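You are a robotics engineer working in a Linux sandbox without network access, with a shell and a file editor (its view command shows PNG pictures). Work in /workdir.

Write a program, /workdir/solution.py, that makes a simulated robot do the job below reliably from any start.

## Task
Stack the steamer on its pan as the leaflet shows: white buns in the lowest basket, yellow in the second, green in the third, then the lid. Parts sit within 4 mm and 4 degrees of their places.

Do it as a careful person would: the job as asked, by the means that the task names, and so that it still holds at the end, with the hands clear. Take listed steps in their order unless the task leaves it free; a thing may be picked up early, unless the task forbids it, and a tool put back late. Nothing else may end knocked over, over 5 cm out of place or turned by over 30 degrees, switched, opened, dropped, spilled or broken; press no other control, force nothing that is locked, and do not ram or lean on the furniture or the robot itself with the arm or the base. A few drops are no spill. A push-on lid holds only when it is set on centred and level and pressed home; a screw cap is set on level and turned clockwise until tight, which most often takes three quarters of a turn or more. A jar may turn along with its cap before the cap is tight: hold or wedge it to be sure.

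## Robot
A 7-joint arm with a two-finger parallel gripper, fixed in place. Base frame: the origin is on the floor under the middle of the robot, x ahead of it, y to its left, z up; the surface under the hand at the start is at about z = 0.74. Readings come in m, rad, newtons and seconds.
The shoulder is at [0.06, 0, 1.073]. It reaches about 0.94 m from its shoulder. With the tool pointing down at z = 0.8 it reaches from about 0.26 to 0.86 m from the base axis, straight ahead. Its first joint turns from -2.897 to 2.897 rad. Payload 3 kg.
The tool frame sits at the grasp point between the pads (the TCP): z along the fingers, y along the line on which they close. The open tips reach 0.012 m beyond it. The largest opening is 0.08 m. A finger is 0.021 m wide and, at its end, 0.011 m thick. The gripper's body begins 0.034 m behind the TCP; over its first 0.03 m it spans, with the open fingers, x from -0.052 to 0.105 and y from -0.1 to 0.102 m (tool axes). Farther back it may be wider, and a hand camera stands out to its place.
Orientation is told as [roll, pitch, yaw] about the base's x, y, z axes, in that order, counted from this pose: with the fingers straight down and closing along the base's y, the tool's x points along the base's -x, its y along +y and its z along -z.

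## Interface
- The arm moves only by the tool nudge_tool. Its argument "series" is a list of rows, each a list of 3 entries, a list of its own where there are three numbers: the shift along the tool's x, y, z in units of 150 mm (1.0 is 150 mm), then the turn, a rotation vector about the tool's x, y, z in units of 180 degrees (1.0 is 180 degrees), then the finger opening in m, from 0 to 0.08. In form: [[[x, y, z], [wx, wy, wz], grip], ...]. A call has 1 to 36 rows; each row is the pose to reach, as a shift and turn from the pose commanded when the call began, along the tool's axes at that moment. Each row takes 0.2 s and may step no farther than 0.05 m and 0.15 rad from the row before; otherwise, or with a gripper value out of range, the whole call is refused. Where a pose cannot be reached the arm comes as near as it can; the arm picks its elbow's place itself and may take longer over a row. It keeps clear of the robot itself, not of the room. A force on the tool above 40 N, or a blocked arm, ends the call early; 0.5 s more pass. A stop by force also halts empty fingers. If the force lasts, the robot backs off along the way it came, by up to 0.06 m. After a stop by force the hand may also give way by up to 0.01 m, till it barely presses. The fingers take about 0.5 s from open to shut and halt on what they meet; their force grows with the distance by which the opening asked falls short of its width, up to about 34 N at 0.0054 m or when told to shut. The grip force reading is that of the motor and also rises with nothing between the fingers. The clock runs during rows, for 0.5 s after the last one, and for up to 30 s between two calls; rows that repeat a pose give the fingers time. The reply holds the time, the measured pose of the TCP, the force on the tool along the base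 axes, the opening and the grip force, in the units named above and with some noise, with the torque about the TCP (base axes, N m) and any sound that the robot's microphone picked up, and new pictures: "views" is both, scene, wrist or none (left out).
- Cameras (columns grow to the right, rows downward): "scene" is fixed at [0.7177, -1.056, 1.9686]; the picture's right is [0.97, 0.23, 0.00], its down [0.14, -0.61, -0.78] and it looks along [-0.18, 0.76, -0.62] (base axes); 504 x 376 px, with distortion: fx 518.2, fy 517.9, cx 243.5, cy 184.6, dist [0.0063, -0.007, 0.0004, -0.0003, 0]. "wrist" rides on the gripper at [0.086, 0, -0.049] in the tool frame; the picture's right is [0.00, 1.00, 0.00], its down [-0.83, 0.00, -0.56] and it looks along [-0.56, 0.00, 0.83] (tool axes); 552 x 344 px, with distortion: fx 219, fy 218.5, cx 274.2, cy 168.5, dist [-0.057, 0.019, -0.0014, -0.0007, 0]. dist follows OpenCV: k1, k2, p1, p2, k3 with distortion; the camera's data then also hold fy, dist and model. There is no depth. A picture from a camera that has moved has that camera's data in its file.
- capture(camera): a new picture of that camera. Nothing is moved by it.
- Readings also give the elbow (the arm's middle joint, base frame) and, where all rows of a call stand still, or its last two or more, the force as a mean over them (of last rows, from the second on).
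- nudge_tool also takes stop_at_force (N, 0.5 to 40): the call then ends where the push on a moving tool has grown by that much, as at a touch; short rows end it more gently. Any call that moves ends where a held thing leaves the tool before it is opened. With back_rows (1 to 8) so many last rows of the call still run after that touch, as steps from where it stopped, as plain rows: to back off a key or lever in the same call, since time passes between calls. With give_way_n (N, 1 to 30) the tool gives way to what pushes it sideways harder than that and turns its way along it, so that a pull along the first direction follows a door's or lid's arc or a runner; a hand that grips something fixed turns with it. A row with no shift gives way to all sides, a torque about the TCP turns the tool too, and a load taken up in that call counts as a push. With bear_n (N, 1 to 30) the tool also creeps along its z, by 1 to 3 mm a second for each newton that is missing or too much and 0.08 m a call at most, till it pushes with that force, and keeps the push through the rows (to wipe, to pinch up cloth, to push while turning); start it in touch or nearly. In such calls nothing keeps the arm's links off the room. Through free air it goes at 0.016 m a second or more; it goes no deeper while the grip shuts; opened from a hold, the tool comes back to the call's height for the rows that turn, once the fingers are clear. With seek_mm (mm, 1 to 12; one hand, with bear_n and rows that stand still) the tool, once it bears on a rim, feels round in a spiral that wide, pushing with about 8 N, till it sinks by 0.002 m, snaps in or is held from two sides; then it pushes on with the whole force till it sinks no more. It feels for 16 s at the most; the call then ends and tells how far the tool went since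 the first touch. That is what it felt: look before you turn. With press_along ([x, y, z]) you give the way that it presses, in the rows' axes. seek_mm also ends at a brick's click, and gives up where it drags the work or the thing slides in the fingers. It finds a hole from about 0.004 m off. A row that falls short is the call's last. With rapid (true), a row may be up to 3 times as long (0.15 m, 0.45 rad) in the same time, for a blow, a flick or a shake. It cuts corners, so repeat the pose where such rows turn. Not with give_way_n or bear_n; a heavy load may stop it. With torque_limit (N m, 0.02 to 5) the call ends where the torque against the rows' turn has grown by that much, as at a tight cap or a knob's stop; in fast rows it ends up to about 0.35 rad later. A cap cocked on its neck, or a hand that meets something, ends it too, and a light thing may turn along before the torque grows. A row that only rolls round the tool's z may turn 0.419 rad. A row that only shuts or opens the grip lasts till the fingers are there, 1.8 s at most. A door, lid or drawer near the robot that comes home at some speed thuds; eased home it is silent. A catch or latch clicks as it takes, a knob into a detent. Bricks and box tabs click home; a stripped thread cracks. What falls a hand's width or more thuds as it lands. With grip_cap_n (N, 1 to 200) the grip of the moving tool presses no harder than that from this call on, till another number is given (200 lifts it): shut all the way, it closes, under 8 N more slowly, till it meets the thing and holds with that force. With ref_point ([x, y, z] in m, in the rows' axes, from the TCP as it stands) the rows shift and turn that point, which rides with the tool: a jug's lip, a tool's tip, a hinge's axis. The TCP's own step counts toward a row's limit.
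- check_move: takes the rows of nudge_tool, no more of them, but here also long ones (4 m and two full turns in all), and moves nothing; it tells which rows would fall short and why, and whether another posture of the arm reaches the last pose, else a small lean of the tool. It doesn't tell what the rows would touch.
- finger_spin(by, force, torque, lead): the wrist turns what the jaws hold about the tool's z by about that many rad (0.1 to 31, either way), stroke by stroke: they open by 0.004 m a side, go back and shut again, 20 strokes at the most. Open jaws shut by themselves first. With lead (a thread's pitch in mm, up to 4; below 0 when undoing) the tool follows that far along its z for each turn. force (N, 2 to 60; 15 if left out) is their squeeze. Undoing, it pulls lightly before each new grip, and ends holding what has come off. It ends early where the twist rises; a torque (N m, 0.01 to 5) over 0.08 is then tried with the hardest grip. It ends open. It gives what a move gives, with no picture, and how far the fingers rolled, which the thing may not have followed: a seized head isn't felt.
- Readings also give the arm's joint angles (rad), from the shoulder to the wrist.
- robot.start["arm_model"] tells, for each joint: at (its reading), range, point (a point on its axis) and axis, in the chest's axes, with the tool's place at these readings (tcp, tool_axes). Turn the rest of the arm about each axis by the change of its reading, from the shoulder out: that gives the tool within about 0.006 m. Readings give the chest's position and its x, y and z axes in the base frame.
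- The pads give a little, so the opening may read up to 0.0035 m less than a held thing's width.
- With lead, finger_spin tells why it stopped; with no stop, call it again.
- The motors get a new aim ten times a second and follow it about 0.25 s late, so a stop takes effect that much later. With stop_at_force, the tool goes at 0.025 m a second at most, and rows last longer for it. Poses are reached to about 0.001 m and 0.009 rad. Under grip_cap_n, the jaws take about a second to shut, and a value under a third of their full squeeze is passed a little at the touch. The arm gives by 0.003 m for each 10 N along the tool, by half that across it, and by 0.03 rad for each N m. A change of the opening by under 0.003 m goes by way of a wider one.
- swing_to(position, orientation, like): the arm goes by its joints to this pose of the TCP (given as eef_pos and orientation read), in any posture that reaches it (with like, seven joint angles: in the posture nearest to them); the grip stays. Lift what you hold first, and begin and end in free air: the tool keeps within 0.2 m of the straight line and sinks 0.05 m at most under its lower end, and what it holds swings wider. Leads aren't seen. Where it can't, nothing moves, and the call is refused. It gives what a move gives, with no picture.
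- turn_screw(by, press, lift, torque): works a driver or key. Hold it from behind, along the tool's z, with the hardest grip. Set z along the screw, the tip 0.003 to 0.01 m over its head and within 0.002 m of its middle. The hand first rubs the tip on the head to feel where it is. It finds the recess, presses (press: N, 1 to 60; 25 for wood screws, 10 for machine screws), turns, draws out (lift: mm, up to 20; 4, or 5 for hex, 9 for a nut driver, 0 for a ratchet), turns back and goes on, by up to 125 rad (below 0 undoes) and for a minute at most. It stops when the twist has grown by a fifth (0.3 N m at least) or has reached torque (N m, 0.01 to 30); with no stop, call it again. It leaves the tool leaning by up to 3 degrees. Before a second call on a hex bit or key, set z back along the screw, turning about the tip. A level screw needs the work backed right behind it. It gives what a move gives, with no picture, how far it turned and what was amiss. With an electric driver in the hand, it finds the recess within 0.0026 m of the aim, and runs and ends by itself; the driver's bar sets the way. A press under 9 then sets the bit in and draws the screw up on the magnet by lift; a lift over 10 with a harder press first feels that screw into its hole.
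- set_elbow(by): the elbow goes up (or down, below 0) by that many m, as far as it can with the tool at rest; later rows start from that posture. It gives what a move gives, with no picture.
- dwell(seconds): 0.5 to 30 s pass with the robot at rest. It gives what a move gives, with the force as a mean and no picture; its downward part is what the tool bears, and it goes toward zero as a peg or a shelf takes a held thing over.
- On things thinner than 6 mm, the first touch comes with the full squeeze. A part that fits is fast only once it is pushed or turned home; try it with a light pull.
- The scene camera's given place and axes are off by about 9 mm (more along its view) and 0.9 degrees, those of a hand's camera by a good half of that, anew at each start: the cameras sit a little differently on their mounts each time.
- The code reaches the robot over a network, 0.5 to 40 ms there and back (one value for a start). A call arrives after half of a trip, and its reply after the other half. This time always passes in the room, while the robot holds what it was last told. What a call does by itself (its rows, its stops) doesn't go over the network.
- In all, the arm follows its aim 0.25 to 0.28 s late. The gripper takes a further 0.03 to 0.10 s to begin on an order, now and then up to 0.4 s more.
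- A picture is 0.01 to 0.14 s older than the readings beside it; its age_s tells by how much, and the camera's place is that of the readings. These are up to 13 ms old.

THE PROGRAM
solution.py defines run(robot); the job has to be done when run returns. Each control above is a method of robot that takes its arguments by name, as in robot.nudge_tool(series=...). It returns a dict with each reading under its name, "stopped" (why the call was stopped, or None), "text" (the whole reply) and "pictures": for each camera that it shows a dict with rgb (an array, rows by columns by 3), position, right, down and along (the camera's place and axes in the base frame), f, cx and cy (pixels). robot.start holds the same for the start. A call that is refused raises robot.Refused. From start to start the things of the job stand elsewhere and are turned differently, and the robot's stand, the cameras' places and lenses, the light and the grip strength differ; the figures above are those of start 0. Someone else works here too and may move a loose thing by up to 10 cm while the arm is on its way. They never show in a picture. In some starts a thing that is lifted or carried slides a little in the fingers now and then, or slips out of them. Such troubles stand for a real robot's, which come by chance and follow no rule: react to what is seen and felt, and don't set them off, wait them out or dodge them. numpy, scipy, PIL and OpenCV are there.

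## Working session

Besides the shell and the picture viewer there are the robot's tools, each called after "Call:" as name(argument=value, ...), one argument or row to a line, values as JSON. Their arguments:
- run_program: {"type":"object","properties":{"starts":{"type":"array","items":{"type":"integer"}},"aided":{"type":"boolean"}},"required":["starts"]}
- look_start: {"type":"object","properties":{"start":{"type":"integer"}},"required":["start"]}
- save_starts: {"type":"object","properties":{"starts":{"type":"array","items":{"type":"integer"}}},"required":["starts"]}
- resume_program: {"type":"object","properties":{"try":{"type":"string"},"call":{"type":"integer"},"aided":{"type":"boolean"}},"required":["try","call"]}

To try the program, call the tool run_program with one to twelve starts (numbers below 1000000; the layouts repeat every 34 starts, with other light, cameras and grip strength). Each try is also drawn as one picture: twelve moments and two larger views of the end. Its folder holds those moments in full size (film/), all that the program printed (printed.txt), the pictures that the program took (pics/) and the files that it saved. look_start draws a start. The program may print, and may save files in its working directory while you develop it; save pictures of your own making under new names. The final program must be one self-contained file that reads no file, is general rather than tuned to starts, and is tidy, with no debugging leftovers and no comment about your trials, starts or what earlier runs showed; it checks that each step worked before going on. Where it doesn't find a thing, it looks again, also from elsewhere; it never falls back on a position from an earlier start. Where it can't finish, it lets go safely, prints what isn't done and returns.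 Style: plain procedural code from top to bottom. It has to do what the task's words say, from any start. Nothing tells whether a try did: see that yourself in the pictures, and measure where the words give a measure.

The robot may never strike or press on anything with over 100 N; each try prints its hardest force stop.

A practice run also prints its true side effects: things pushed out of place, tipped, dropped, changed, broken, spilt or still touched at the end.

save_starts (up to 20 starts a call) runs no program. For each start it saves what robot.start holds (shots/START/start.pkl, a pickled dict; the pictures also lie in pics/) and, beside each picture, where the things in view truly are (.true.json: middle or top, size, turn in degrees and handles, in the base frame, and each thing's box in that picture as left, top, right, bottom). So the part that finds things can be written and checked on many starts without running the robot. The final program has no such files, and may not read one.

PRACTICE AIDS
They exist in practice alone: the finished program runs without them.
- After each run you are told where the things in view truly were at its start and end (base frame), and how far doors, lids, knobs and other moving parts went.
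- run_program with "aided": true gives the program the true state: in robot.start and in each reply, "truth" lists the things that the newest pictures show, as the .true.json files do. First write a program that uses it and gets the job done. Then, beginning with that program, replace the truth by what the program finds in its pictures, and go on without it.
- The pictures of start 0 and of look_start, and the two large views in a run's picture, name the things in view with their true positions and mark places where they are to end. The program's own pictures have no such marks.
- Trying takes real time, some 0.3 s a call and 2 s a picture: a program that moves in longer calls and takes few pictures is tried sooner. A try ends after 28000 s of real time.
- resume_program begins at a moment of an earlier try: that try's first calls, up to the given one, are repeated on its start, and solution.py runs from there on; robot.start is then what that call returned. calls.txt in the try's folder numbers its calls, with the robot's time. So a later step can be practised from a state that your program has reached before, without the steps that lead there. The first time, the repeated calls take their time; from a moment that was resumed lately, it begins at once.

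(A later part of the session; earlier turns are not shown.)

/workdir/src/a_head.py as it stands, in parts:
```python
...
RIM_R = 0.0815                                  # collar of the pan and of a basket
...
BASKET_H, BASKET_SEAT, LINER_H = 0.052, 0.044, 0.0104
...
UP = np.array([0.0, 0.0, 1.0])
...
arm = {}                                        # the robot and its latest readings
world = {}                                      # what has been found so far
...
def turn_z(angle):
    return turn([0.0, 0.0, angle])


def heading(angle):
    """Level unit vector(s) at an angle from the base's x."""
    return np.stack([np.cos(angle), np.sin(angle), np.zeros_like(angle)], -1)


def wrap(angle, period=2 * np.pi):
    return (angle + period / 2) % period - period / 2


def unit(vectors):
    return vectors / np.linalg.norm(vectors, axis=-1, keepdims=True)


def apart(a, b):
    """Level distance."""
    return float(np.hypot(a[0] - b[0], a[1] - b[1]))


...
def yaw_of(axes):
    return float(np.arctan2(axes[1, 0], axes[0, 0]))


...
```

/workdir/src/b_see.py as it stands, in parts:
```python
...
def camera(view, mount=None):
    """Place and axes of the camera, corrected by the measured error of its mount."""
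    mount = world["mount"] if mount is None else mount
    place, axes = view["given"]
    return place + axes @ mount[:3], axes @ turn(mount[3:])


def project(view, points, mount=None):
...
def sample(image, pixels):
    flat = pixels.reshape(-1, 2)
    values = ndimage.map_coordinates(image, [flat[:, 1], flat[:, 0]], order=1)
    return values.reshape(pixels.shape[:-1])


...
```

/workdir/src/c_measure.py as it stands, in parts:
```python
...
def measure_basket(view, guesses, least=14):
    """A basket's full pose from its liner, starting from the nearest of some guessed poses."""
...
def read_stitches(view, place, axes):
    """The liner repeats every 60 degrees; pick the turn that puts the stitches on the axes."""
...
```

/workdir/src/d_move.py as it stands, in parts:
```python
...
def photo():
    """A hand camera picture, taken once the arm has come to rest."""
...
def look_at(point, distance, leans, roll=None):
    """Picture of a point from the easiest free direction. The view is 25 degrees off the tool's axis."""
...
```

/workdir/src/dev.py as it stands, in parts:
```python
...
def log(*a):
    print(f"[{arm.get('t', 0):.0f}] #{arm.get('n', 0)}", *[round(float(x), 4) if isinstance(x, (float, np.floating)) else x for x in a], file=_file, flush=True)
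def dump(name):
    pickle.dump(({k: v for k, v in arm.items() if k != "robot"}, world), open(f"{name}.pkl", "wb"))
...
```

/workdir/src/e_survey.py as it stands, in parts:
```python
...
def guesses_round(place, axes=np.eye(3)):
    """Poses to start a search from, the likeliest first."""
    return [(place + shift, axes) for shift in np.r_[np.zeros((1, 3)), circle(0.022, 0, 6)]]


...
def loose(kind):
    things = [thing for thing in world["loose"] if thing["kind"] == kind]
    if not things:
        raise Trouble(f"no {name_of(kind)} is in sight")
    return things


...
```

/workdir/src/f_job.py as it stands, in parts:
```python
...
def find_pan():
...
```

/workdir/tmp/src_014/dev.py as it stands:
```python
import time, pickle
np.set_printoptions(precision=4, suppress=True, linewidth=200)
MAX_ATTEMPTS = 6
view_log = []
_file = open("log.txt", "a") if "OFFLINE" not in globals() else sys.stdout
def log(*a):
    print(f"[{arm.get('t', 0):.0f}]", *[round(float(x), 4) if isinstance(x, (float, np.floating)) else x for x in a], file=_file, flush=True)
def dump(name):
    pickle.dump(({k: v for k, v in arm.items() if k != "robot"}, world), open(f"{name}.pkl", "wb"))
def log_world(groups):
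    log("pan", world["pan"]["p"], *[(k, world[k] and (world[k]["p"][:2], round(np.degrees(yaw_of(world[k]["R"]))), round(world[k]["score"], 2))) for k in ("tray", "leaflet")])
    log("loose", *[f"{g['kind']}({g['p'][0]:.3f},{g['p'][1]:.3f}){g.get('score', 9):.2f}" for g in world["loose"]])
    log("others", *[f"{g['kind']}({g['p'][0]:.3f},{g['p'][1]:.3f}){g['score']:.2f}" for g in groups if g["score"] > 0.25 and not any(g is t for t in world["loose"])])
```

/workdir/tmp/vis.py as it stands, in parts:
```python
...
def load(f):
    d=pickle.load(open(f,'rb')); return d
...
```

```bash
cd /workdir && sed -n 186,200p runs/040_start160/log.txt | cut -c1-200; grep -A12 "DROP lid" runs/040_start164/log.txt | cut -c1-200; python3 - <<'E' 2>&1 | head -20 | cut -c1-250
import pickle
for run in ('040_start160','040_start164'):
    f=open(f'/workdir/runs/{run}/record.pkl','rb'); last=None
    while True:
        try: r=pickle.load(f)
        except EOFError: break
        t=r['reply'].get('truth') or []
        t=t['things'] if isinstance(t,dict) else t
        for x in t:
            if 'lid' in x['name']: last=x
    print(last)
E
```

```text
[1031] #632 TROUBLE test drop of lid
[1037] #637 stray False
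[1040] #640 inspect green [0.2275 0.4517 0.9008] 0.0005 [(1.0, 0.47), (1.0, 0.46), (1.0, 0.51)]
[1040] #640 inspect green [0.1673 0.4387 0.9008] 0.0014 [(1.0, 0.47), (1.0, 0.46), (1.0, 0.51)]
[1040] #640 inspect green [0.2074 0.3917 0.9008] 0.0005 [(1.0, 0.47), (1.0, 0.46), (1.0, 0.51)]
[1061] #661 pan [0.201  0.4268 0.7404] ('tray', (array([0.4335, 0.3418]), 44, 0.91)) ('leaflet', (array([0.456 , 0.6568]), 44, 0.86))
[1061] #661 loose lid(0.367,0.629)0.79
[1061] #661 others
[1078] #665 lid [0.3609 0.6344 0.7404] 0.0 0.2778
[1081] #668 lid [0.3661 0.6325 0.7404] 0.0 0.2203
[1081] #668 TROUBLE the lid is not where it was
[1090] #674 stray False
[1092] #677 inspect green [0.167  0.4388 0.9008] 0.001 [(1.0, 0.42), (1.0, 0.55), (1.0, 0.53)]
[1092] #677 inspect green [0.2074 0.3915 0.9008] 0.0005 [(1.0, 0.42), (1.0, 0.55), (1.0, 0.53)]
[1092] #677 inspect green [0.2274 0.4515 0.9008] 0.0005 [(1.0, 0.42), (1.0, 0.55), (1.0, 0.53)]
[1013] #589 DROP lid [0.4506 0.5536 1.0515] stack [0.3504 0.4472 0.7402] 3
[1014] #592 TROUBLE test drop of lid
[1020] #597 stray False
[1022] #600 inspect green [0.3751 0.4747 0.9006] 0.0011 [(1.0, 0.47), (1.0, 0.51), (0.96, 0.46)]
[1022] #600 inspect green [0.3596 0.4129 0.9006] 0.0008 [(1.0, 0.47), (1.0, 0.51), (0.96, 0.46)]
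[1022] #600 inspect green [0.3139 0.4569 0.9006] 0.001 [(1.0, 0.47), (1.0, 0.51), (0.96, 0.46)]
[1044] #621 pan [0.3504 0.4472 0.7402] ('tray', (array([0.5754, 0.3422]), 46, 0.94)) ('leaflet', (array([0.6104, 0.6372]), 45, 0.91))
[1044] #621 loose lid(0.505,0.619)0.76
[1044] #621 others white(-0.069,0.998)0.26
[1059] #625 lid [0.5105 0.6166 0.7402] 0.0 0.2456
[1062] #628 lid [0.5037 0.6217 0.7402] 0.0 0.2542
[1062] #628 TROUBLE the lid is not where it was
[1070] #634 stray False
{'name': 'woven lid', 'centre': [0.363, 0.622, 0.763], 'size': [0.15, 0.15, 0.046], 'yaw': -46.0, 'tilt': 180, 'foot_top_z': [0.74, 0.786]}
{'name': 'woven lid', 'centre': [0.498, 0.61, 0.763], 'size': [0.15, 0.15, 0.046], 'yaw': -47.0, 'tilt': 180, 'foot_top_z': [0.74, 0.786]}
```

View /workdir/runs/040_start160/film.png

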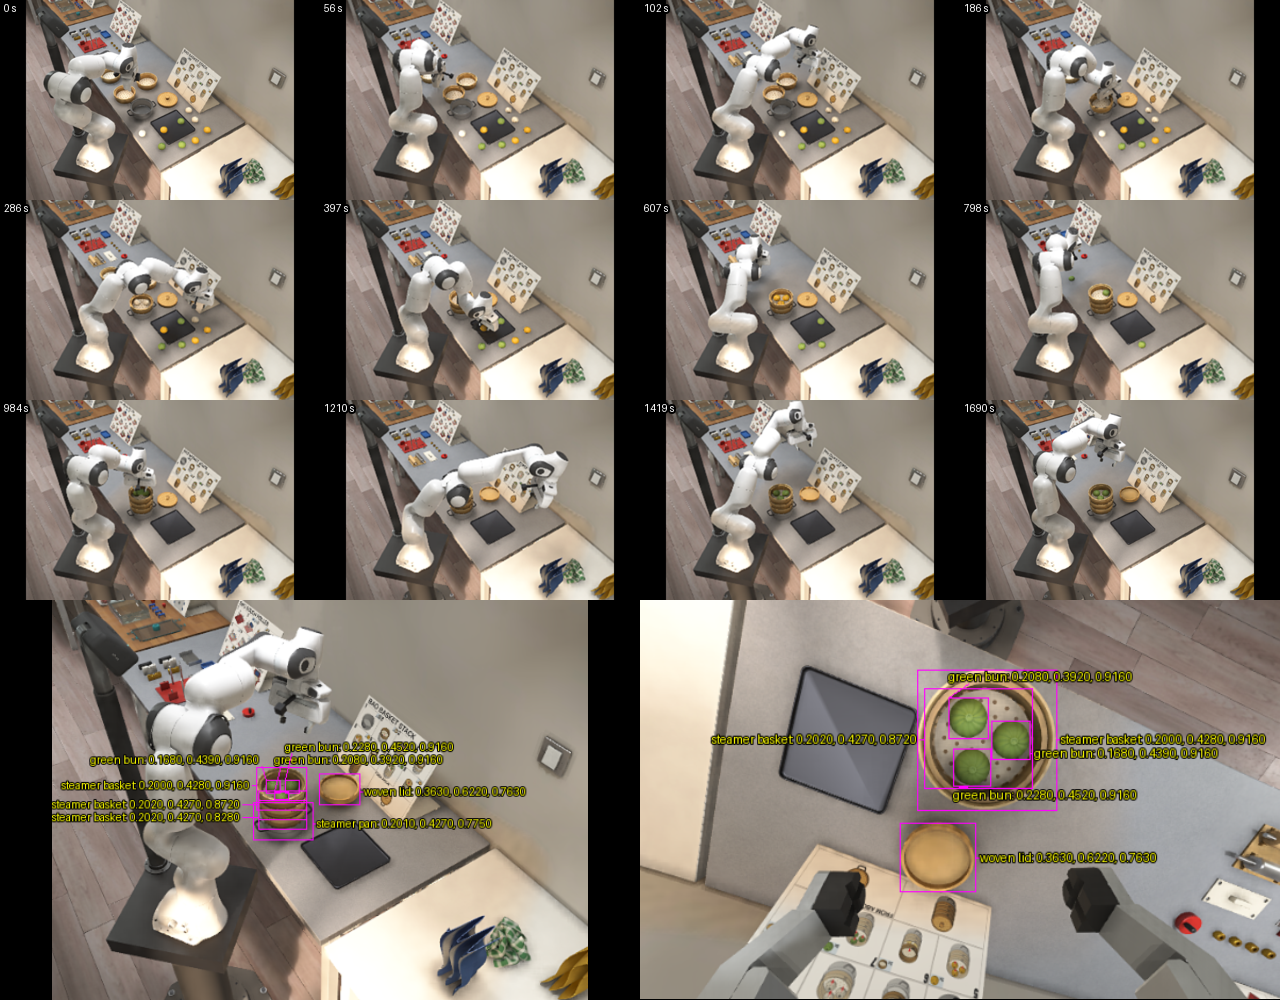

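```bash
cd /workdir && sed -n 90,98p runs/040_start160/calls.txt | cut -c1-120; cat tmp/exp4.py | head -30; cat mk.sh; cat tmp/bench.py | head -20; python3 - <<'E' 2>&1 | head -40 | cut -c1-200
import pickle,glob,re
import numpy as np
bad=0;n=0
for d in sorted(glob.glob('/workdir/runs/03[139]_*')+glob.glob('/workdir/runs/040_*')+glob.glob('/workdir/runs/02[56]_*')):
    try: L=open(d+'/log.txt').read()
    except: continue
    m=re.findall(r'stitches (\S+) (\S+)',L); n+=len(m); bad+=sum(x[1]=='False' for x in m)
print(n,bad)
E
```

```text
90 158.5 s swing_to
91 159.5 s dwell
92 159.5 s capture
93 161.7 s swing_to
94 163.4 s swing_to
95 164.4 s dwell
96 164.4 s capture
97 165.9 s swing_to
98 167.3 s swing_to


def load_state(run, n):
    f = open(f"/workdir/runs/{run}/record.pkl", "rb")
    while True:
        r = pickle.load(f)
        if r["n"] == n:
            arm.update(r["arm"]); world.update(r["world"]); return

def true_bun():
    T = arm["truth"]["things"] if isinstance(arm["truth"], dict) else arm["truth"]
    t = min((t for t in T if t["name"].endswith("bun")), key=lambda t: apart(t["centre"], arm["p"]))
    return np.r_[t["centre"][:2], world["table"]], t.get("tilt", 0)

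def topple(yaw):
    home = np.array([0.02, 0.6, world["table"]])
    for _ in range(6):
        glide(np.r_[arm["p"][:2], world["table"] + 0.12], arm["aim"][1]); travel(home + 0.12 * UP, tool_axes(yaw)); photo()
        p, tilt = true_bun()
        print("lies", p, tilt)
        if tilt > 140: return
        axes = tool_axes(yaw, 0.7 if tilt < 50 else 0.0); place = p + (0.011 if tilt < 50 else 0.02) * UP - axes @ [-0.006, 0, 0.007]
        arm["grip"] = 0.062
        glide(place + 0.06 * UP, axes); creep(place, axes, 0.005, 4)
        set_grip(0, cap=15)
        glide(home + 0.12 * UP, axes, 0.008)
        glide(home + 0.12 * UP, tool_axes(yaw, -0.3))
        glide(home + 0.11 * UP + [0.04, 0, 0], tool_axes(yaw, -1.35))
        set_grip(0.08)
        glide(home + 0.14 * UP, tool_axes(yaw, -1.35))
#!/bin/bash
cd /workdir; cat src/a_head.py src/dev.py src/b_see.py src/c_measure.py src/d_move.py src/e_survey.py src/f_job.py "$@" > solution.py; python3 -c "import ast;ast.parse(open('solution.py').read())"
exec(open('/workdir/tmp/common.py').read())
import collections, multiprocessing
def IV(it):
    world.update(mount=it['mount'],table=it['table']); p=pic(it['run'],it['pic']); v=make_view(p,it['tcp'],it['width']); return v
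def freedoms_of(it,v,p):
    if it['kind']!='held': return np.eye(6)[:2]
    y=it['tool'][:,1]; across=unit(np.cross(y,p+BUN_WAIST*it['axes'][:,2]-camera(v)[0])); return np.array([[*across,0,0,0],[*y,0,0,0]])
def cases(it,v):
    rng=np.random.default_rng(it['n'])
    for p in it['buns']:
        F=freedoms_of(it,v,p); reach={'held':.006,'grip':.012,'inspect':.018}[it['kind']]
        yield p,p+rng.uniform(-.6,.6,2)*reach@F[:,:3],F,reach
    if it['kind']=='inspect':
        for g in np.r_[it['goals'],2*it['goals'].mean(0)-it['goals']]:
            if all(apart(g,p)>.03 for p in it['buns']): yield None,g,np.eye(6)[:2],.018
def label(it): return (it['kind']+('/paper' if it.get('paper') else '/tray' if it.get('tray') else ''),it['colour'])
def one(it):
    v=IV(it); out=[]
    for p,start,F,reach in cases(it,v):
        q,s=METHOD(it,v,start,F,reach)
121 8
```

```bash
cd /workdir && cat > tmp/exp5.py <<'E'


def next_step():
    out = []
    find_pan()
    for basket in sorted(loose("basket"), key=lambda thing: apart(thing["p"], world["pan"]["p"])):
        pose = measure_basket(look_at(basket["p"] + LINER_H * UP, 0.19, (0.3, 0.1, -0.1), None), guesses_round(basket["p"]))
        if not pose: continue
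        basket.update(p=pose[0], R=pose[1])
        for roll in (None, 0.8, -0.8, 2.0):
            try: view = look_at(basket["p"] + 0.04 * UP, 0.25, (-0.48, -0.35, -0.2), roll)
            except Trouble: continue
            T = arm["truth"]["things"] if isinstance(arm["truth"], dict) else arm["truth"]
            t = min((t for t in T if "basket" in t["name"]), key=lambda t: apart(t["centre"], basket["p"]))
            small = {k: (v.astype(np.float16) if k in ("light", "free") else v) for k, v in view.items() if k in ("tool", "given", "lens", "dist", "light", "free")}
            out.append(dict(view=small, pose=pose, truth=t, mount=world["mount"], roll=roll, table=world["table"]))
    pickle.dump(out, open("stitch.pkl", "wb"))
    world["stalls"] = 99
E
./mk.sh tmp/exp5.py
```

```text
(no output)
```

Call:
run_program(
  starts=[160,69,70,97,146,155,159,161],
  aided=true,
)

```text
start 160: the program ran to its end; ended at 149 s after 108 calls; force stops 0; side effects: none; picture: runs/041_start160/film.png
truly, at the start (base frame, m): steamer pan middle [0.201, 0.427, 0.775], turned -49.0 degrees; steamer basket middle [0.036, 0.56, 0.766], turned -52.0 degrees; white bun middle [0.253, 0.238, 0.756], turned 111.0 degrees; white bun middle [0.576, 0.429, 0.756], turned -51.0 degrees; white bun middle [0.522, 0.511, 0.756], turned -49.0 degrees; steamer basket middle [-0.144, 0.755, 0.766], turned -115.0 degrees; yellow bun middle [0.385, 0.293, 0.76], turned -28.0 degrees; yellow bun middle [0.598, 0.253, 0.756], turned 47.0 degrees; yellow bun middle [0.666, 0.355, 0.756], turned -132.0 degrees; steamer basket middle [0.161, 0.738, 0.766], turned 46.0 degrees; green bun middle [0.398, 0.162, 0.756], turned -8.0 degrees; green bun middle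 [0.52, 0.201, 0.756], turned -135.0 degrees; green bun middle [0.484, 0.392, 0.76], turned 89.0 degrees; woven lid middle [0.355, 0.582, 0.763], turned -53.0 degrees; bun tray middle [0.435, 0.343, 0.746], turned -45.0 degrees
truly, at the end (base frame, m): steamer pan middle [0.201, 0.427, 0.775], turned -49.0 degrees; steamer basket middle [0.036, 0.56, 0.766], turned -52.0 degrees; white bun middle [0.253, 0.238, 0.756], turned 111.0 degrees; white bun middle [0.576, 0.429, 0.756], turned -51.0 degrees; white bun middle [0.522, 0.511, 0.756], turned -49.0 degrees; steamer basket middle [-0.144, 0.755, 0.766], turned -115.0 degrees; yellow bun middle [0.385, 0.293, 0.76], turned -28.0 degrees; yellow bun middle [0.598, 0.253, 0.756], turned 47.0 degrees; yellow bun middle [0.666, 0.355, 0.756], turned -132.0 degrees; steamer basket middle [0.161, 0.738, 0.766], turned 46.0 degrees; green bun middle [0.398, 0.162, 0.756], turned -8.0 degrees; green bun middle [0.52, 0.201, 0.756], turned -135.0 degrees; green bun middle [0.484, 0.392, 0.76], turned 89.0 degrees; woven lid middle [0.355, 0.582, 0.763], turned -53.0 degrees
truly, parts that move: light switch rocker turns from -7 (shut) to 7 (open) degrees: -7 at the start, -7 to -7 on the way, -7 at the end
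Not done. Not in place: 3 basket(s), 1 lid(s), 3 green bun(s), 3 yellow bun(s), 3 white bun(s).

start 69: the program ran to its end; ended at 121 s after 89 calls; force stops 0; side effects: none; picture: runs/041_start69/film.png
truly, at the start (base frame, m): steamer pan middle [0.379, -0.245, 0.775], turned -95.0 degrees; steamer basket middle [0.425, -0.037, 0.766], turned -85.0 degrees; white bun middle [0.343, -0.398, 0.756], turned 121.0 degrees; white bun middle [0.582, -0.429, 0.76], turned -156.0 degrees; white bun middle [0.644, -0.632, 0.756], turned -86.0 degrees; steamer basket middle [0.481, 0.218, 0.766], turned -132.0 degrees; yellow bun middle [0.43, -0.465, 0.76], turned -73.0 degrees; yellow bun middle [0.326, -0.618, 0.756], turned -60.0 degrees; yellow bun middle [0.69, -0.529, 0.756], turned 85.0 degrees; steamer basket middle [0.618, -0.027, 0.766], turned 93.0 degrees; green bun middle [0.339, -0.526, 0.756], turned -105.0 degrees; green bun middle [0.45, -0.386, 0.76], turned -96.0 degrees; green bun middle [0.667, -0.372, 0.756], turned -123.0 degrees; woven lid middle [0.611, -0.242, 0.763], turned -89.0 degrees; bun tray middle [0.5, -0.465, 0.746], turned -90.0 degrees
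truly, at the end (base frame, m): steamer pan middle [0.379, -0.245, 0.775], turned -95.0 degrees; steamer basket middle [0.425, -0.037, 0.766], turned -85.0 degrees; white bun middle [0.343, -0.398, 0.756], turned 121.0 degrees; white bun middle [0.582, -0.429, 0.76], turned -156.0 degrees; white bun middle [0.644, -0.632, 0.756], turned -86.0 degrees; steamer basket middle [0.481, 0.218, 0.766], turned -132.0 degrees; yellow bun middle [0.43, -0.465, 0.76], turned -73.0 degrees; yellow bun middle [0.326, -0.618, 0.756], turned -60.0 degrees; yellow bun middle [0.69, -0.529, 0.756], turned 85.0 degrees; steamer basket middle [0.595, -0.085, 0.766], turned 92.0 degrees; green bun middle [0.339, -0.526, 0.756], turned -105.0 degrees; green bun middle [0.45, -0.386, 0.76], turned -96.0 degrees; green bun middle [0.667, -0.372, 0.756], turned -123.0 degrees; woven lid middle [0.611, -0.242, 0.763], turned -89.0 degrees
Not done. Not in place: 3 basket(s), 1 lid(s), 3 green bun(s), 3 yellow bun(s), 3 white bun(s).

start 70: the program ran to its end; ended at 136 s after 102 calls; force stops 0; side effects: none; picture: runs/041_start70/film.png
truly, at the start (base frame, m): steamer pan middle [0.293, 0.384, 0.775], turned -1.0 degrees; steamer basket middle [0.081, 0.374, 0.766], turned -11.0 degrees; white bun middle [0.429, 0.329, 0.756], turned 117.0 degrees; white bun middle [0.53, 0.331, 0.756], turned 174.0 degrees; white bun middle [0.585, 0.57, 0.76], turned 100.0 degrees; steamer basket middle [-0.213, 0.43, 0.766], turned -86.0 degrees; yellow bun middle [0.6, 0.418, 0.76], turned 50.0 degrees; yellow bun middle [0.685, 0.537, 0.756], turned -59.0 degrees; yellow bun middle [0.489, 0.573, 0.76], turned 148.0 degrees; steamer basket middle [0.082, 0.585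, 0.766], turned 83.0 degrees; green bun middle [0.625, 0.318, 0.756], turned 178.0 degrees; green bun middle [0.504, 0.432, 0.76], turned -92.0 degrees; woven lid middle [0.301, 0.601, 0.763], turned -8.0 degrees
truly, at the end (base frame, m): steamer pan middle [0.293, 0.384, 0.775], turned -1.0 degrees; steamer basket middle [0.081, 0.374, 0.766], turned -11.0 degrees; white bun middle [0.429, 0.329, 0.756], turned 117.0 degrees; white bun middle [0.53, 0.331, 0.756], turned 174.0 degrees; white bun middle [0.585, 0.57, 0.76], turned 100.0 degrees; steamer basket middle [-0.213, 0.43, 0.766], turned -86.0 degrees; yellow bun middle [0.6, 0.418, 0.76], turned 50.0 degrees; yellow bun middle [0.685, 0.537, 0.756], turned -59.0 degrees; yellow bun middle [0.489, 0.573, 0.76], turned 148.0 degrees; steamer basket middle [0.082, 0.585, 0.766], turned 83.0 degrees; green bun middle [0.625, 0.318, 0.756], turned 178.0 degrees; green bun middle [0.504, 0.432, 0.76], turned -92.0 degrees; green bun middle [0.451, 0.668, 0.756], turned 51.0 degrees; woven lid middle [0.301, 0.601, 0.763], turned -8.0 degrees
Not done. Not in place: 3 basket(s), 1 lid(s), 3 green bun(s), 3 yellow bun(s), 3 white bun(s).

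start 97: the program ran to its end; ended at 146 s after 105 calls; force stops 0; side effects: none; picture: runs/041_start97/film.png
truly, at the start (base frame, m): steamer pan middle [0.28, 0.425, 0.775], turned -45.0 degrees; steamer basket middle [0.111, 0.529, 0.766], turned -39.0 degrees; white bun middle [0.422, 0.164, 0.756], turned -1.0 degrees; white bun middle [0.37, 0.238, 0.756], turned -113.0 degrees; white bun middle [0.568, 0.377, 0.76], turned -171.0 degrees; steamer basket middle [0.102, 0.851, 0.766], turned -36.0 degrees; yellow bun middle [0.448, 0.301, 0.76], turned 144.0 degrees; yellow bun middle [0.516, 0.124, 0.756], turned 34.0 degrees; yellow bun middle [0.62, 0.201, 0.756], turned 151.0 degrees; steamer basket middle [0.25, 0.698, 0.766], turned 60.0 degrees; green bun middle [0.506, 0.244, 0.76], turned -11.0 degrees; green bun middle [0.49, 0.443, 0.76], turned -21.0 degrees; green bun middle [0.601, 0.472, 0.756], turned -53.0 degrees; woven lid middle [0.428, 0.584, 0.763], turned -55.0 degrees; bun tray middle [0.506, 0.343, 0.746], turned -45.0 degrees
truly, at the end (base frame, m): steamer pan middle [0.28, 0.425, 0.775], turned -45.0 degrees; steamer basket middle [0.111, 0.529, 0.766], turned -39.0 degrees; white bun middle [0.422, 0.164, 0.756], turned -1.0 degrees; white bun middle [0.37, 0.238, 0.756], turned -113.0 degrees; white bun middle [0.568, 0.377, 0.76], turned -171.0 degrees; steamer basket middle [0.102, 0.851, 0.766], turned -36.0 degrees; yellow bun middle [0.448, 0.301, 0.76], turned 144.0 degrees; yellow bun middle [0.516, 0.124, 0.756], turned 34.0 degrees; yellow bun middle [0.62, 0.201, 0.756], turned 151.0 degrees; steamer basket middle [0.25, 0.698, 0.766], turned 60.0 degrees; green bun middle [0.506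, 0.244, 0.76], turned -11.0 degrees; green bun middle [0.49, 0.443, 0.76], turned -21.0 degrees; green bun middle [0.601, 0.472, 0.756], turned -53.0 degrees; woven lid middle [0.428, 0.584, 0.763], turned -55.0 degrees
truly, parts that move: light switch rocker turns from -7 (shut) to 7 (open) degrees: -7 at the start, -7 to -7 on the way, -7 at the end
Not done. Not in place: 3 basket(s), 1 lid(s), 3 green bun(s), 3 yellow bun(s), 3 white bun(s).

start 146: the program ran to its end; ended at 140 s after 105 calls; force stops 0; side effects: none; picture: runs/041_start146/film.png
truly, at the start (base frame, m): steamer pan middle [0.188, 0.425, 0.775], turned -46.0 degrees; steamer basket middle [0.024, 0.578, 0.766], turned -51.0 degrees; white bun middle [0.273, 0.282, 0.756], turned 99.0 degrees; white bun middle [0.435, 0.343, 0.76], turned 5.0 degrees; white bun middle [0.534, 0.343, 0.76], turned 55.0 degrees; steamer basket middle [-0.075, 0.803, 0.766], turned 126.0 degrees; yellow bun middle [0.337, 0.353, 0.76], turned -34.0 degrees; yellow bun middle [0.588, 0.263, 0.756], turned -79.0 degrees; yellow bun middle [0.483, 0.529, 0.756], turned -60.0 degrees; steamer basket middle [0.196, 0.733, 0.766], turned 24.0 degrees; green bun middle [0.397, 0.094, 0.756], turned 78.0 degrees; green bun middle [0.647, 0.413, 0.756], turned 57.0 degrees; green bun middle [0.548, 0.471, 0.756], turned -97.0 degrees; woven lid middle [0.351, 0.584, 0.763], turned -44.0 degrees; bun tray middle [0.435, 0.343, 0.746], turned -45.0 degrees
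truly, at the end (base frame, m): steamer pan middle [0.188, 0.425, 0.775], turned -46.0 degrees; steamer basket middle [0.024, 0.578, 0.766], turned -51.0 degrees; white bun middle [0.273, 0.282, 0.756], turned 99.0 degrees; white bun middle [0.435, 0.343, 0.76], turned 5.0 degrees; white bun middle [0.534, 0.343, 0.76], turned 55.0 degrees; steamer basket middle [-0.075, 0.803, 0.766], turned 126.0 degrees; yellow bun middle [0.337, 0.353, 0.76], turned -34.0 degrees; yellow bun middle [0.588, 0.263, 0.756], turned -79.0 degrees; yellow bun middle [0.483, 0.529, 0.756], turned -60.0 degrees; steamer basket middle [0.196, 0.733, 0.766], turned 24.0 degrees; green bun middle [0.397, 0.094, 0.756], turned 78.0 degrees; green bun middle [0.647, 0.413, 0.756], turned 57.0 degrees; green bun middle [0.548, 0.471, 0.756], turned -97.0 degrees; woven lid middle [0.351, 0.584, 0.763], turned -44.0 degrees
truly, parts that move: light switch rocker turns from -7 (shut) to 7 (open) degrees: -7 at the start, -7 to -7 on the way, -7 at the end
Not done. Not in place: 3 basket(s), 1 lid(s), 3 green bun(s), 3 yellow bun(s), 3 white bun(s).

start 155: the program ran to its end; ended at 148 s after 111 calls; force stops 0; side effects: none; picture: runs/041_start155/film.png
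truly, at the start (base frame, m): steamer pan middle [0.387, -0.19, 0.775], turned -87.0 degrees; steamer basket middle [0.368, 0.014, 0.766], turned -77.0 degrees; white bun middle [0.329, -0.383, 0.756], turned -125.0 degrees; white bun middle [0.509, -0.57, 0.756], turned 30.0 degrees; white bun middle [0.57, -0.485, 0.76], turned 10.0 degrees; steamer basket middle [0.525, 0.289, 0.766], turned 32.0 degrees; yellow bun middle [0.306, -0.499, 0.756], turned 33.0 degrees; yellow bun middle [0.5, -0.485, 0.76], turned -23.0 degrees; yellow bun middle [0.57, -0.345, 0.76], turned 27.0 degrees; steamer basket middle [0.631, 0.031, 0.766], turned -32.0 degrees; green bun middle [0.391, -0.586, 0.756], turned -5.0 degrees; green bun middle [0.671, -0.36, 0.756], turned -36.0 degrees; green bun middle [0.612, -0.595, 0.756], turned 152.0 degrees; woven lid middle [0.606, -0.184, 0.763], turned -92.0 degrees
truly, at the end (base frame, m): steamer pan middle [0.387, -0.19, 0.775], turned -87.0 degrees; steamer basket middle [0.368, 0.014, 0.766], turned -77.0 degrees; white bun middle [0.329, -0.383, 0.756], turned -125.0 degrees; white bun middle [0.509, -0.57, 0.756], turned 30.0 degrees; white bun middle [0.57, -0.485, 0.76], turned 10.0 degrees; steamer basket middle [0.525, 0.289, 0.766], turned 32.0 degrees; yellow bun middle [0.306, -0.499, 0.756], turned 33.0 degrees; yellow bun middle [0.5, -0.485, 0.76], turned -23.0 degrees; yellow bun middle [0.57, -0.345, 0.76], turned 27.0 degrees; steamer basket middle [0.631, 0.031, 0.766], turned -32.0 degrees; green bun middle [0.391, -0.586, 0.756], turned -5.0 degrees; green bun middle [0.671, -0.36, 0.756], turned -36.0 degrees; green bun middle [0.612, -0.595, 0.756], turned 152.0 degrees; woven lid middle [0.606,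 -0.184, 0.763], turned -92.0 degrees
Not done. Not in place: 3 basket(s), 1 lid(s), 3 green bun(s), 3 yellow bun(s), 3 white bun(s).

start 159: the program ran to its end; ended at 159 s after 113 calls; force stops 0; side effects: none; picture: runs/041_start159/film.png
truly, at the start (base frame, m): steamer pan middle [0.23, 0.45, 0.775], turned 0.0 degrees; steamer basket middle [0.012, 0.408, 0.766], turned 11.0 degrees; white bun middle [0.455, 0.365, 0.756], turned 178.0 degrees; white bun middle [0.465, 0.55, 0.76], turned 50.0 degrees; white bun middle [0.508, 0.699, 0.756], turned 169.0 degrees; steamer basket middle [-0.193, 0.538, 0.766], turned -171.0 degrees; yellow bun middle [0.534, 0.353, 0.756], turned 15.0 degrees; yellow bun middle [0.535, 0.55, 0.76], turned 67.0 degrees; yellow bun middle [0.395, 0.62, 0.76], turned 117.0 degrees; steamer basket middle [0.034, 0.685, 0.766], turned 92.0 degrees; green bun middle [0.377, 0.356, 0.756], turned -121.0 degrees; green bun middle [0.395, 0.55, 0.76], turned 84.0 degrees; green bun middle [0.395, 0.702, 0.756], turned -132.0 degrees; woven lid middle [0.224, 0.661, 0.763], turned -3.0 degrees
truly, at the end (base frame, m): steamer pan middle [0.23, 0.45, 0.775], turned 0.0 degrees; steamer basket middle [0.012, 0.408, 0.766], turned 11.0 degrees; white bun middle [0.455, 0.365, 0.756], turned 178.0 degrees; white bun middle [0.465, 0.55, 0.76], turned 50.0 degrees; white bun middle [0.508, 0.699, 0.756], turned 169.0 degrees; steamer basket middle [-0.193, 0.538, 0.766], turned -171.0 degrees; yellow bun middle [0.534, 0.353, 0.756], turned 15.0 degrees; yellow bun middle [0.535, 0.55, 0.76], turned 67.0 degrees; yellow bun middle [0.395, 0.62, 0.76], turned 117.0 degrees; steamer basket middle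 [0.034, 0.685, 0.766], turned 92.0 degrees; green bun middle [0.377, 0.356, 0.756], turned -121.0 degrees; green bun middle [0.395, 0.55, 0.76], turned 84.0 degrees; green bun middle [0.395, 0.702, 0.756], turned -132.0 degrees; woven lid middle [0.224, 0.661, 0.763], turned -3.0 degrees
Not done. Not in place: 3 basket(s), 1 lid(s), 3 green bun(s), 3 yellow bun(s), 3 white bun(s).

start 161: the program ran to its end; ended at 143 s after 107 calls; force stops 0; side effects: none; picture: runs/041_start161/film.png
truly, at the start (base frame, m): steamer pan middle [0.424, -0.18, 0.775], turned -91.0 degrees; steamer basket middle [0.415, 0.055, 0.766], turned -100.0 degrees; white bun middle [0.48, -0.345, 0.76], turned -90.0 degrees; white bun middle [0.371, -0.34, 0.756], turned -39.0 degrees; white bun middle [0.609, -0.33, 0.76], turned -141.0 degrees; steamer basket middle [0.657, 0.249, 0.766], turned -143.0 degrees; yellow bun middle [0.496, -0.45, 0.76], turned -177.0 degrees; yellow bun middle [0.513, -0.582, 0.756], turned 54.0 degrees; yellow bun middle [0.715, -0.319, 0.756], turned -95.0 degrees; steamer basket middle [0.623, 0.011, 0.766], turned -4.0 degrees; green bun middle [0.411, -0.557, 0.756], turned -155.0 degrees; green bun middle [0.644, -0.573, 0.756], turned 94.0 degrees; green bun middle [0.717, -0.395, 0.756], turned 93.0 degrees; woven lid middle [0.677, -0.182, 0.763], turned -89.0 degrees; bun tray middle [0.55, -0.415, 0.746], turned -90.0 degrees
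truly, at the end (base frame, m): steamer pan middle [0.424, -0.18, 0.775], turned -91.0 degrees; steamer basket middle [0.415, 0.055, 0.766], turned -100.0 degrees; white bun middle [0.48, -0.345, 0.76], turned -90.0 degrees; white bun middle [0.371, -0.34, 0.756], turned -39.0 degrees; white bun middle [0.609, -0.33, 0.76], turned -141.0 degrees; steamer basket middle [0.657, 0.249, 0.766], turned -143.0 degrees; yellow bun middle [0.496, -0.45, 0.76], turned -177.0 degrees; yellow bun middle [0.513, -0.582, 0.756], turned 54.0 degrees; yellow bun middle [0.715, -0.319, 0.756], turned -95.0 degrees; steamer basket middle [0.623, 0.011, 0.766], turned -4.0 degrees; green bun middle [0.411, -0.557, 0.756], turned -155.0 degrees; green bun middle [0.644, -0.573, 0.756], turned 94.0 degrees; green bun middle [0.717, -0.395, 0.756], turned 93.0 degrees; woven lid middle [0.677, -0.182, 0.763], turned -89.0 degrees
Not done. Not in place: 3 basket(s), 1 lid(s), 3 green bun(s), 3 yellow bun(s), 3 white bun(s).
```

```bash
cd /workdir && cat > tmp/st.py <<'E'
exec(open('/workdir/tmp/common.py').read())
def items():
    for f in sorted(glob.glob('/workdir/runs/*/stitch.pkl')):
        for it in pickle.load(open(f,'rb')):
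            it['run']=f.split('/')[-2]
            for k in ('light','free'): it['view'][k]=it['view'][k].astype(np.float32)
            world.update(mount=it['mount'],table=it['table']); yield it
def true_axes(it):
    p,A=it['pose']; return min((A@turn_z(k*np.pi/3) for k in range(3)),key=lambda B:abs(wrap(yaw_of(B)-np.radians(it['truth']['yaw']),np.pi/2)))
E
cat > tmp/q.py <<'E'
exec(open('/workdir/tmp/st.py').read())
rows=[]; stat=[]
for i,it in enumerate(items()):
    v=it['view']; p,A=it['pose']; B=true_axes(it); eye=camera(v)[0]
    r=read_stitches(v,p,A); stat.append('-' if r is None else '.' if abs(wrap(yaw_of(r)-yaw_of(B),np.pi/2))<.1 else 'X')
    a0=np.arctan2(*((eye-p)@B)[1::-1]); a0=round(a0/(np.pi/2))*np.pi/2
    if i%4==0 and len(rows)<24:
        ang=a0+np.radians(np.arange(-100,100,0.4)); pts=p+(RIM_R*heading(ang)[None]+np.linspace(0.056,0.030,40)[:,None,None]*UP)@B.T
        L=sample(v['light'],project(v,pts)); rows.append(np.clip((L-np.median(L))*150+128,0,255))
print(''.join(stat))
im=np.hstack([np.vstack(rows[:12]),np.vstack(rows[12:24])]); cv2.imwrite('tmp/a.png',cv2.resize(im,None,fx=1.3,fy=1.3))
E
python3 tmp/q.py 2>&1 | tail -5 | cut -c1-200
```

```text
    im=np.hstack([np.vstack(rows[:12]),np.vstack(rows[12:24])]); cv2.imwrite('tmp/a.png',cv2.resize(im,None,fx=1.3,fy=1.3))
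    return _nx.concatenate(arrs, 1, dtype=dtype, casting=casting)
           ~~~~~~~~~~~~~~~^^^^^^^^^^^^^^^^^^^^^^^^^^^^^^^^^^^^^^^
ValueError: all the input array dimensions except for the concatenation axis must match exactly, but along dimension 0, the array at index 0 has size 480 and the array at index 1 has size 440
```

View /workdir/tmp/a.png

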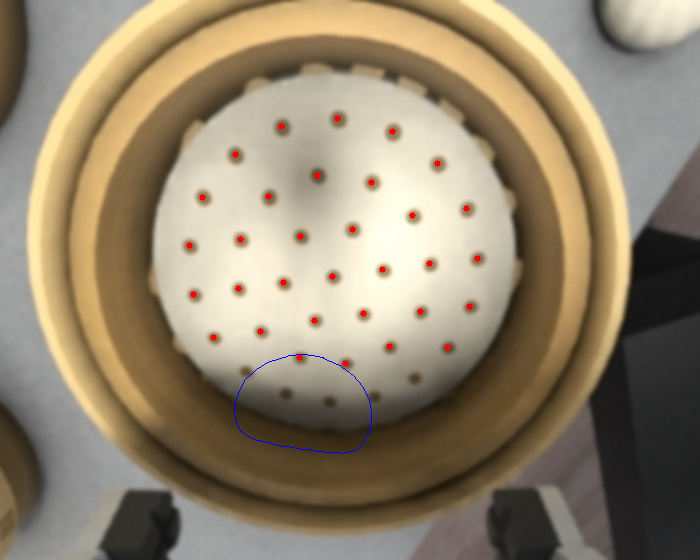

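```bash
cd /workdir && sed -i 's/^im=np.hstack/rows+=[rows[0]*0]*(24-len(rows))\nim=np.hstack/' tmp/q.py && python3 tmp/q.py 2>&1 | tail -5 | cut -c1-200
```

```text
[ WARN:0@1.048] global loadsave.cpp:1063 imwrite_ Unsupported depth image for selected encoder is fallbacked to CV_8U.
...........................................................................................
```

View /workdir/tmp/a.png

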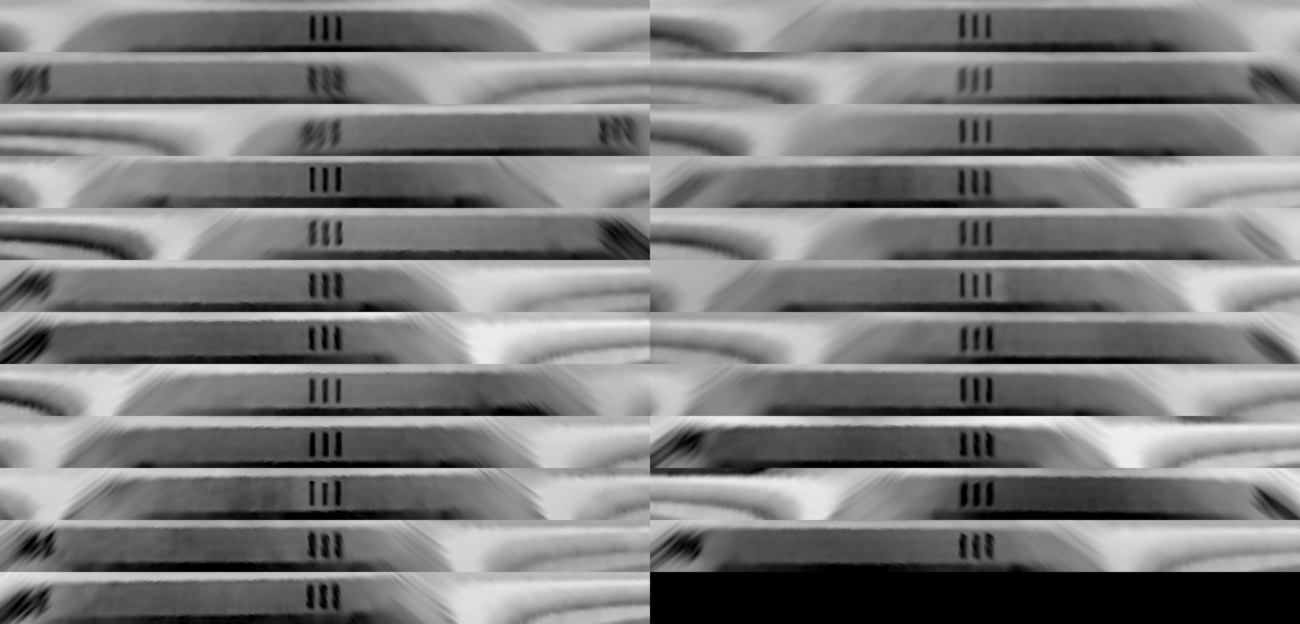

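```bash
cd /workdir && cat > tmp/exp6.py <<'E'


def load_state(run, n):
    f = open(f"/workdir/runs/{run}/record.pkl", "rb")
    while True:
        r = pickle.load(f)
        if r["n"] == n:
            arm.update(r["arm"]); world.update(r["world"]); return

def RESUME():
    load_state("040_start160", 96)
    view = photo()
    basket = min(loose("basket"), key=lambda thing: apart(thing["p"], world["pan"]["p"]))
    T = arm["truth"]["things"] if isinstance(arm["truth"], dict) else arm["truth"]
    t = min((t for t in T if "basket" in t["name"]), key=lambda t: apart(t["centre"], basket["p"]))
    small = {k: (v.astype(np.float16) if k in ("light", "free") else v) for k, v in view.items() if k in ("tool", "given", "lens", "dist", "light", "free")}
    pickle.dump([dict(view=small, pose=(basket["p"], basket["R"]), truth=t, mount=world["mount"], roll=None, table=world["table"])], open("stitch.pkl", "wb"))
    print(t, np.degrees(yaw_of(read_stitches(view, basket["p"], basket["R"]))))
    world["stalls"] = 99
    return 0, 0, True
E
./mk.sh tmp/exp6.py
```

```text
(no output)
```

Call:
resume_program(
  try="040_start160",
  call=96,
  aided=true,
)

```text
start 160: the program ran to its end; ended at 173 s after 8 calls; force stops 0; side effects: none; picture: runs/042_start160/film.png
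truly, at the start (base frame, m): steamer pan middle [0.201, 0.427, 0.775], turned -49.0 degrees; steamer basket middle [0.036, 0.56, 0.766], turned -52.0 degrees; white bun middle [0.253, 0.238, 0.756], turned 111.0 degrees; white bun middle [0.576, 0.429, 0.756], turned -51.0 degrees; white bun middle [0.522, 0.511, 0.756], turned -49.0 degrees; steamer basket middle [-0.144, 0.755, 0.766], turned -115.0 degrees; yellow bun middle [0.385, 0.293, 0.76], turned -28.0 degrees; yellow bun middle [0.598, 0.253, 0.756], turned 47.0 degrees; yellow bun middle [0.666, 0.355, 0.756], turned -132.0 degrees; steamer basket middle [0.161, 0.738, 0.766], turned 46.0 degrees; green bun middle [0.398, 0.162, 0.756], turned -8.0 degrees; green bun middle [0.52, 0.201, 0.756], turned -135.0 degrees; green bun middle [0.484, 0.392, 0.76], turned 89.0 degrees; woven lid middle [0.355, 0.582, 0.763], turned -53.0 degrees; bun tray middle [0.435, 0.343, 0.746], turned -45.0 degrees
truly, at the end (base frame, m): steamer pan middle [0.201, 0.427, 0.775], turned -49.0 degrees; steamer basket middle [0.105, 0.569, 0.766], turned -52.0 degrees; white bun middle [0.253, 0.238, 0.756], turned 111.0 degrees; white bun middle [0.576, 0.429, 0.756], turned -51.0 degrees; white bun middle [0.522, 0.511, 0.756], turned -49.0 degrees; steamer basket middle [-0.144, 0.755, 0.766], turned -115.0 degrees; yellow bun middle [0.385, 0.293, 0.76], turned -28.0 degrees; yellow bun middle [0.598, 0.253, 0.756], turned 47.0 degrees; yellow bun middle [0.666, 0.355, 0.756], turned -132.0 degrees; steamer basket middle [0.161, 0.738, 0.766], turned 46.0 degrees; green bun middle [0.398, 0.162, 0.756], turned -8.0 degrees; green bun middle [0.52, 0.201, 0.756], turned -135.0 degrees; green bun middle [0.484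, 0.392, 0.76], turned 89.0 degrees; woven lid middle [0.355, 0.582, 0.763], turned -53.0 degrees
truly, parts that move: light switch rocker turns from -7 (shut) to 7 (open) degrees: -7 at the start, -7 to -7 on the way, -7 at the end
{'name': 'steamer basket', 'centre': [0.105, 0.569, 0.766], 'size': [0.163, 0.163, 0.052], 'yaw': -52.0, 'tilt': 0, 'foot_top_z': [0.74, 0.792]} 7.900996850317521
Not done. Not in place: 3 basket(s), 1 lid(s), 3 green bun(s), 3 yellow bun(s), 3 white bun(s).
```

```bash
cd /workdir && ls runs/042_start160/pics; cat > tmp/q.py <<'E'
exec(open('/workdir/tmp/st.py').read())
it=[i for i in items() if i['run'].startswith('042')][0]
v=it['view']; p,A=it['pose']; B=true_axes(it); eye=camera(v)[0]
a0=np.arctan2(*((eye-p)@B)[1::-1]); print(np.degrees(a0), eye-p); a0=round(a0/(np.pi/2))*np.pi/2
ang=a0+np.radians(np.arange(-100,100,0.4)); pts=p+(RIM_R*heading(ang)[None]+np.linspace(0.056,0.030,40)[:,None,None]*UP)@B.T
L=sample(v['light'],project(v,pts)); s=np.clip((L-np.median(L))*150+128,0,255).astype(np.uint8)
im=cv2.imread(sorted(glob.glob('runs/042_start160/pics/*wrist.png'))[-2])
im=cv2.resize(im,(1000,623)); cv2.imwrite('tmp/a.png',np.vstack([im,cv2.cvtColor(cv2.resize(s,None,fx=2,fy=2),cv2.COLOR_GRAY2BGR)]))
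E
python3 tmp/q.py 2>&1 | tail -5 | cut -c1-200
```

```text
116_wrist.json
116_wrist.png
118_wrist.json
118_wrist.png
125_wrist.json
125_wrist.png
162.7440688781165 [ 0.0694 -0.1816  0.1989]
```

View /workdir/tmp/a.png

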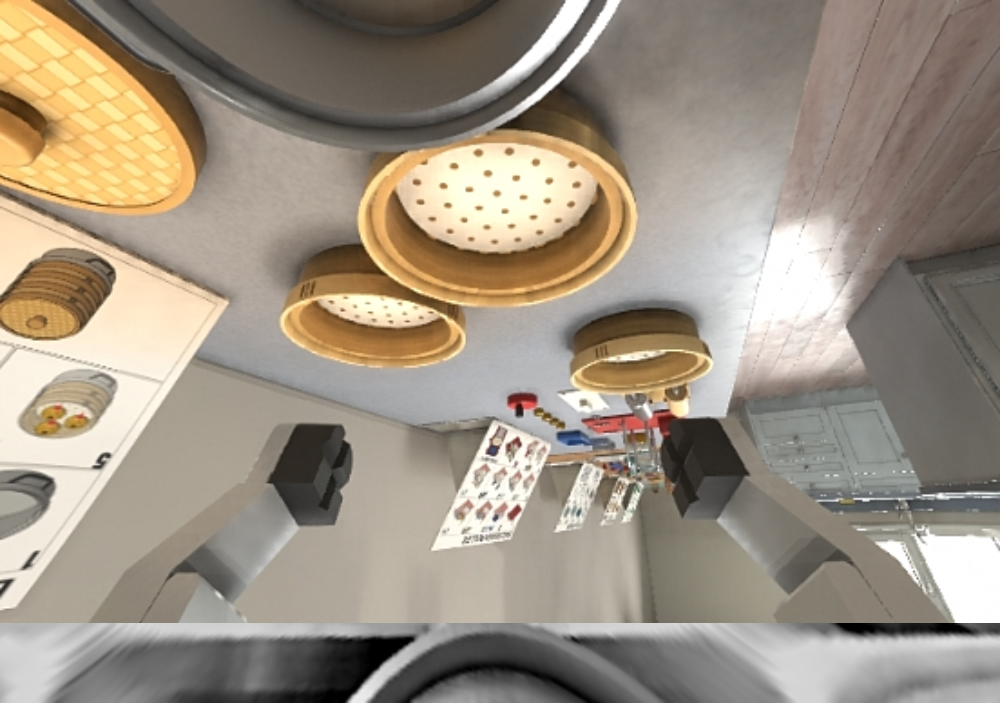

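```bash
cd /workdir && cat > tmp/q.py <<'E'
exec(open('/workdir/tmp/st.py').read())
def scores(view, place, axes):
    eye = camera(view)[0]
    out = np.zeros(3)
    across = np.radians(2.05 * np.arange(-3, 4) + np.arange(-1.5, 1.6, 0.5)[:, None])
    for sixth, quarter in itertools.product(range(3), range(4)):
        angle = sixth * np.pi / 3 + quarter * np.pi / 2
        points = place + (RIM_R * heading(angle + across)[..., None, :] + np.linspace(0.039, 0.047, 7)[:, None] * UP) @ axes.T
        pixels = project(view, points)
        if unit(eye - points[3, 3, 3]) @ axes @ heading(angle) > 0.2 and sample(view["free"], pixels).min() > 0.5:
            light = sample(view["light"], pixels).mean(axis=2)
            out[sixth] = max(out[sixth], ((light[:, :-1:2] + light[:, 2::2]) / 2 - light[:, 1::2]).min(axis=1).max())
    return out
T=[];F=[]
for it in items():
    s=scores(it['view'],it['pose'][0],true_axes(it)); T.append(s[0]); F.append(s[1:].max())
print(np.sort(T).round(3)[:30]); print(np.sort(F).round(3)[-12:]); print(T[-1],F[-1])
E
python3 tmp/q.py 2>&1 | tail -8 | cut -c1-250
```

```text
[0.    0.128 0.132 0.133 0.158 0.203 0.277 0.3   0.317 0.332 0.345 0.348 0.394 0.397 0.4   0.42  0.426 0.431 0.436 0.438 0.443 0.447 0.448 0.455 0.456 0.461 0.462 0.468 0.47  0.471]
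[0.006 0.006 0.006 0.006 0.006 0.006 0.007 0.007 0.008 0.011 0.012 0.013]
0.0 0.003283977508544922
```

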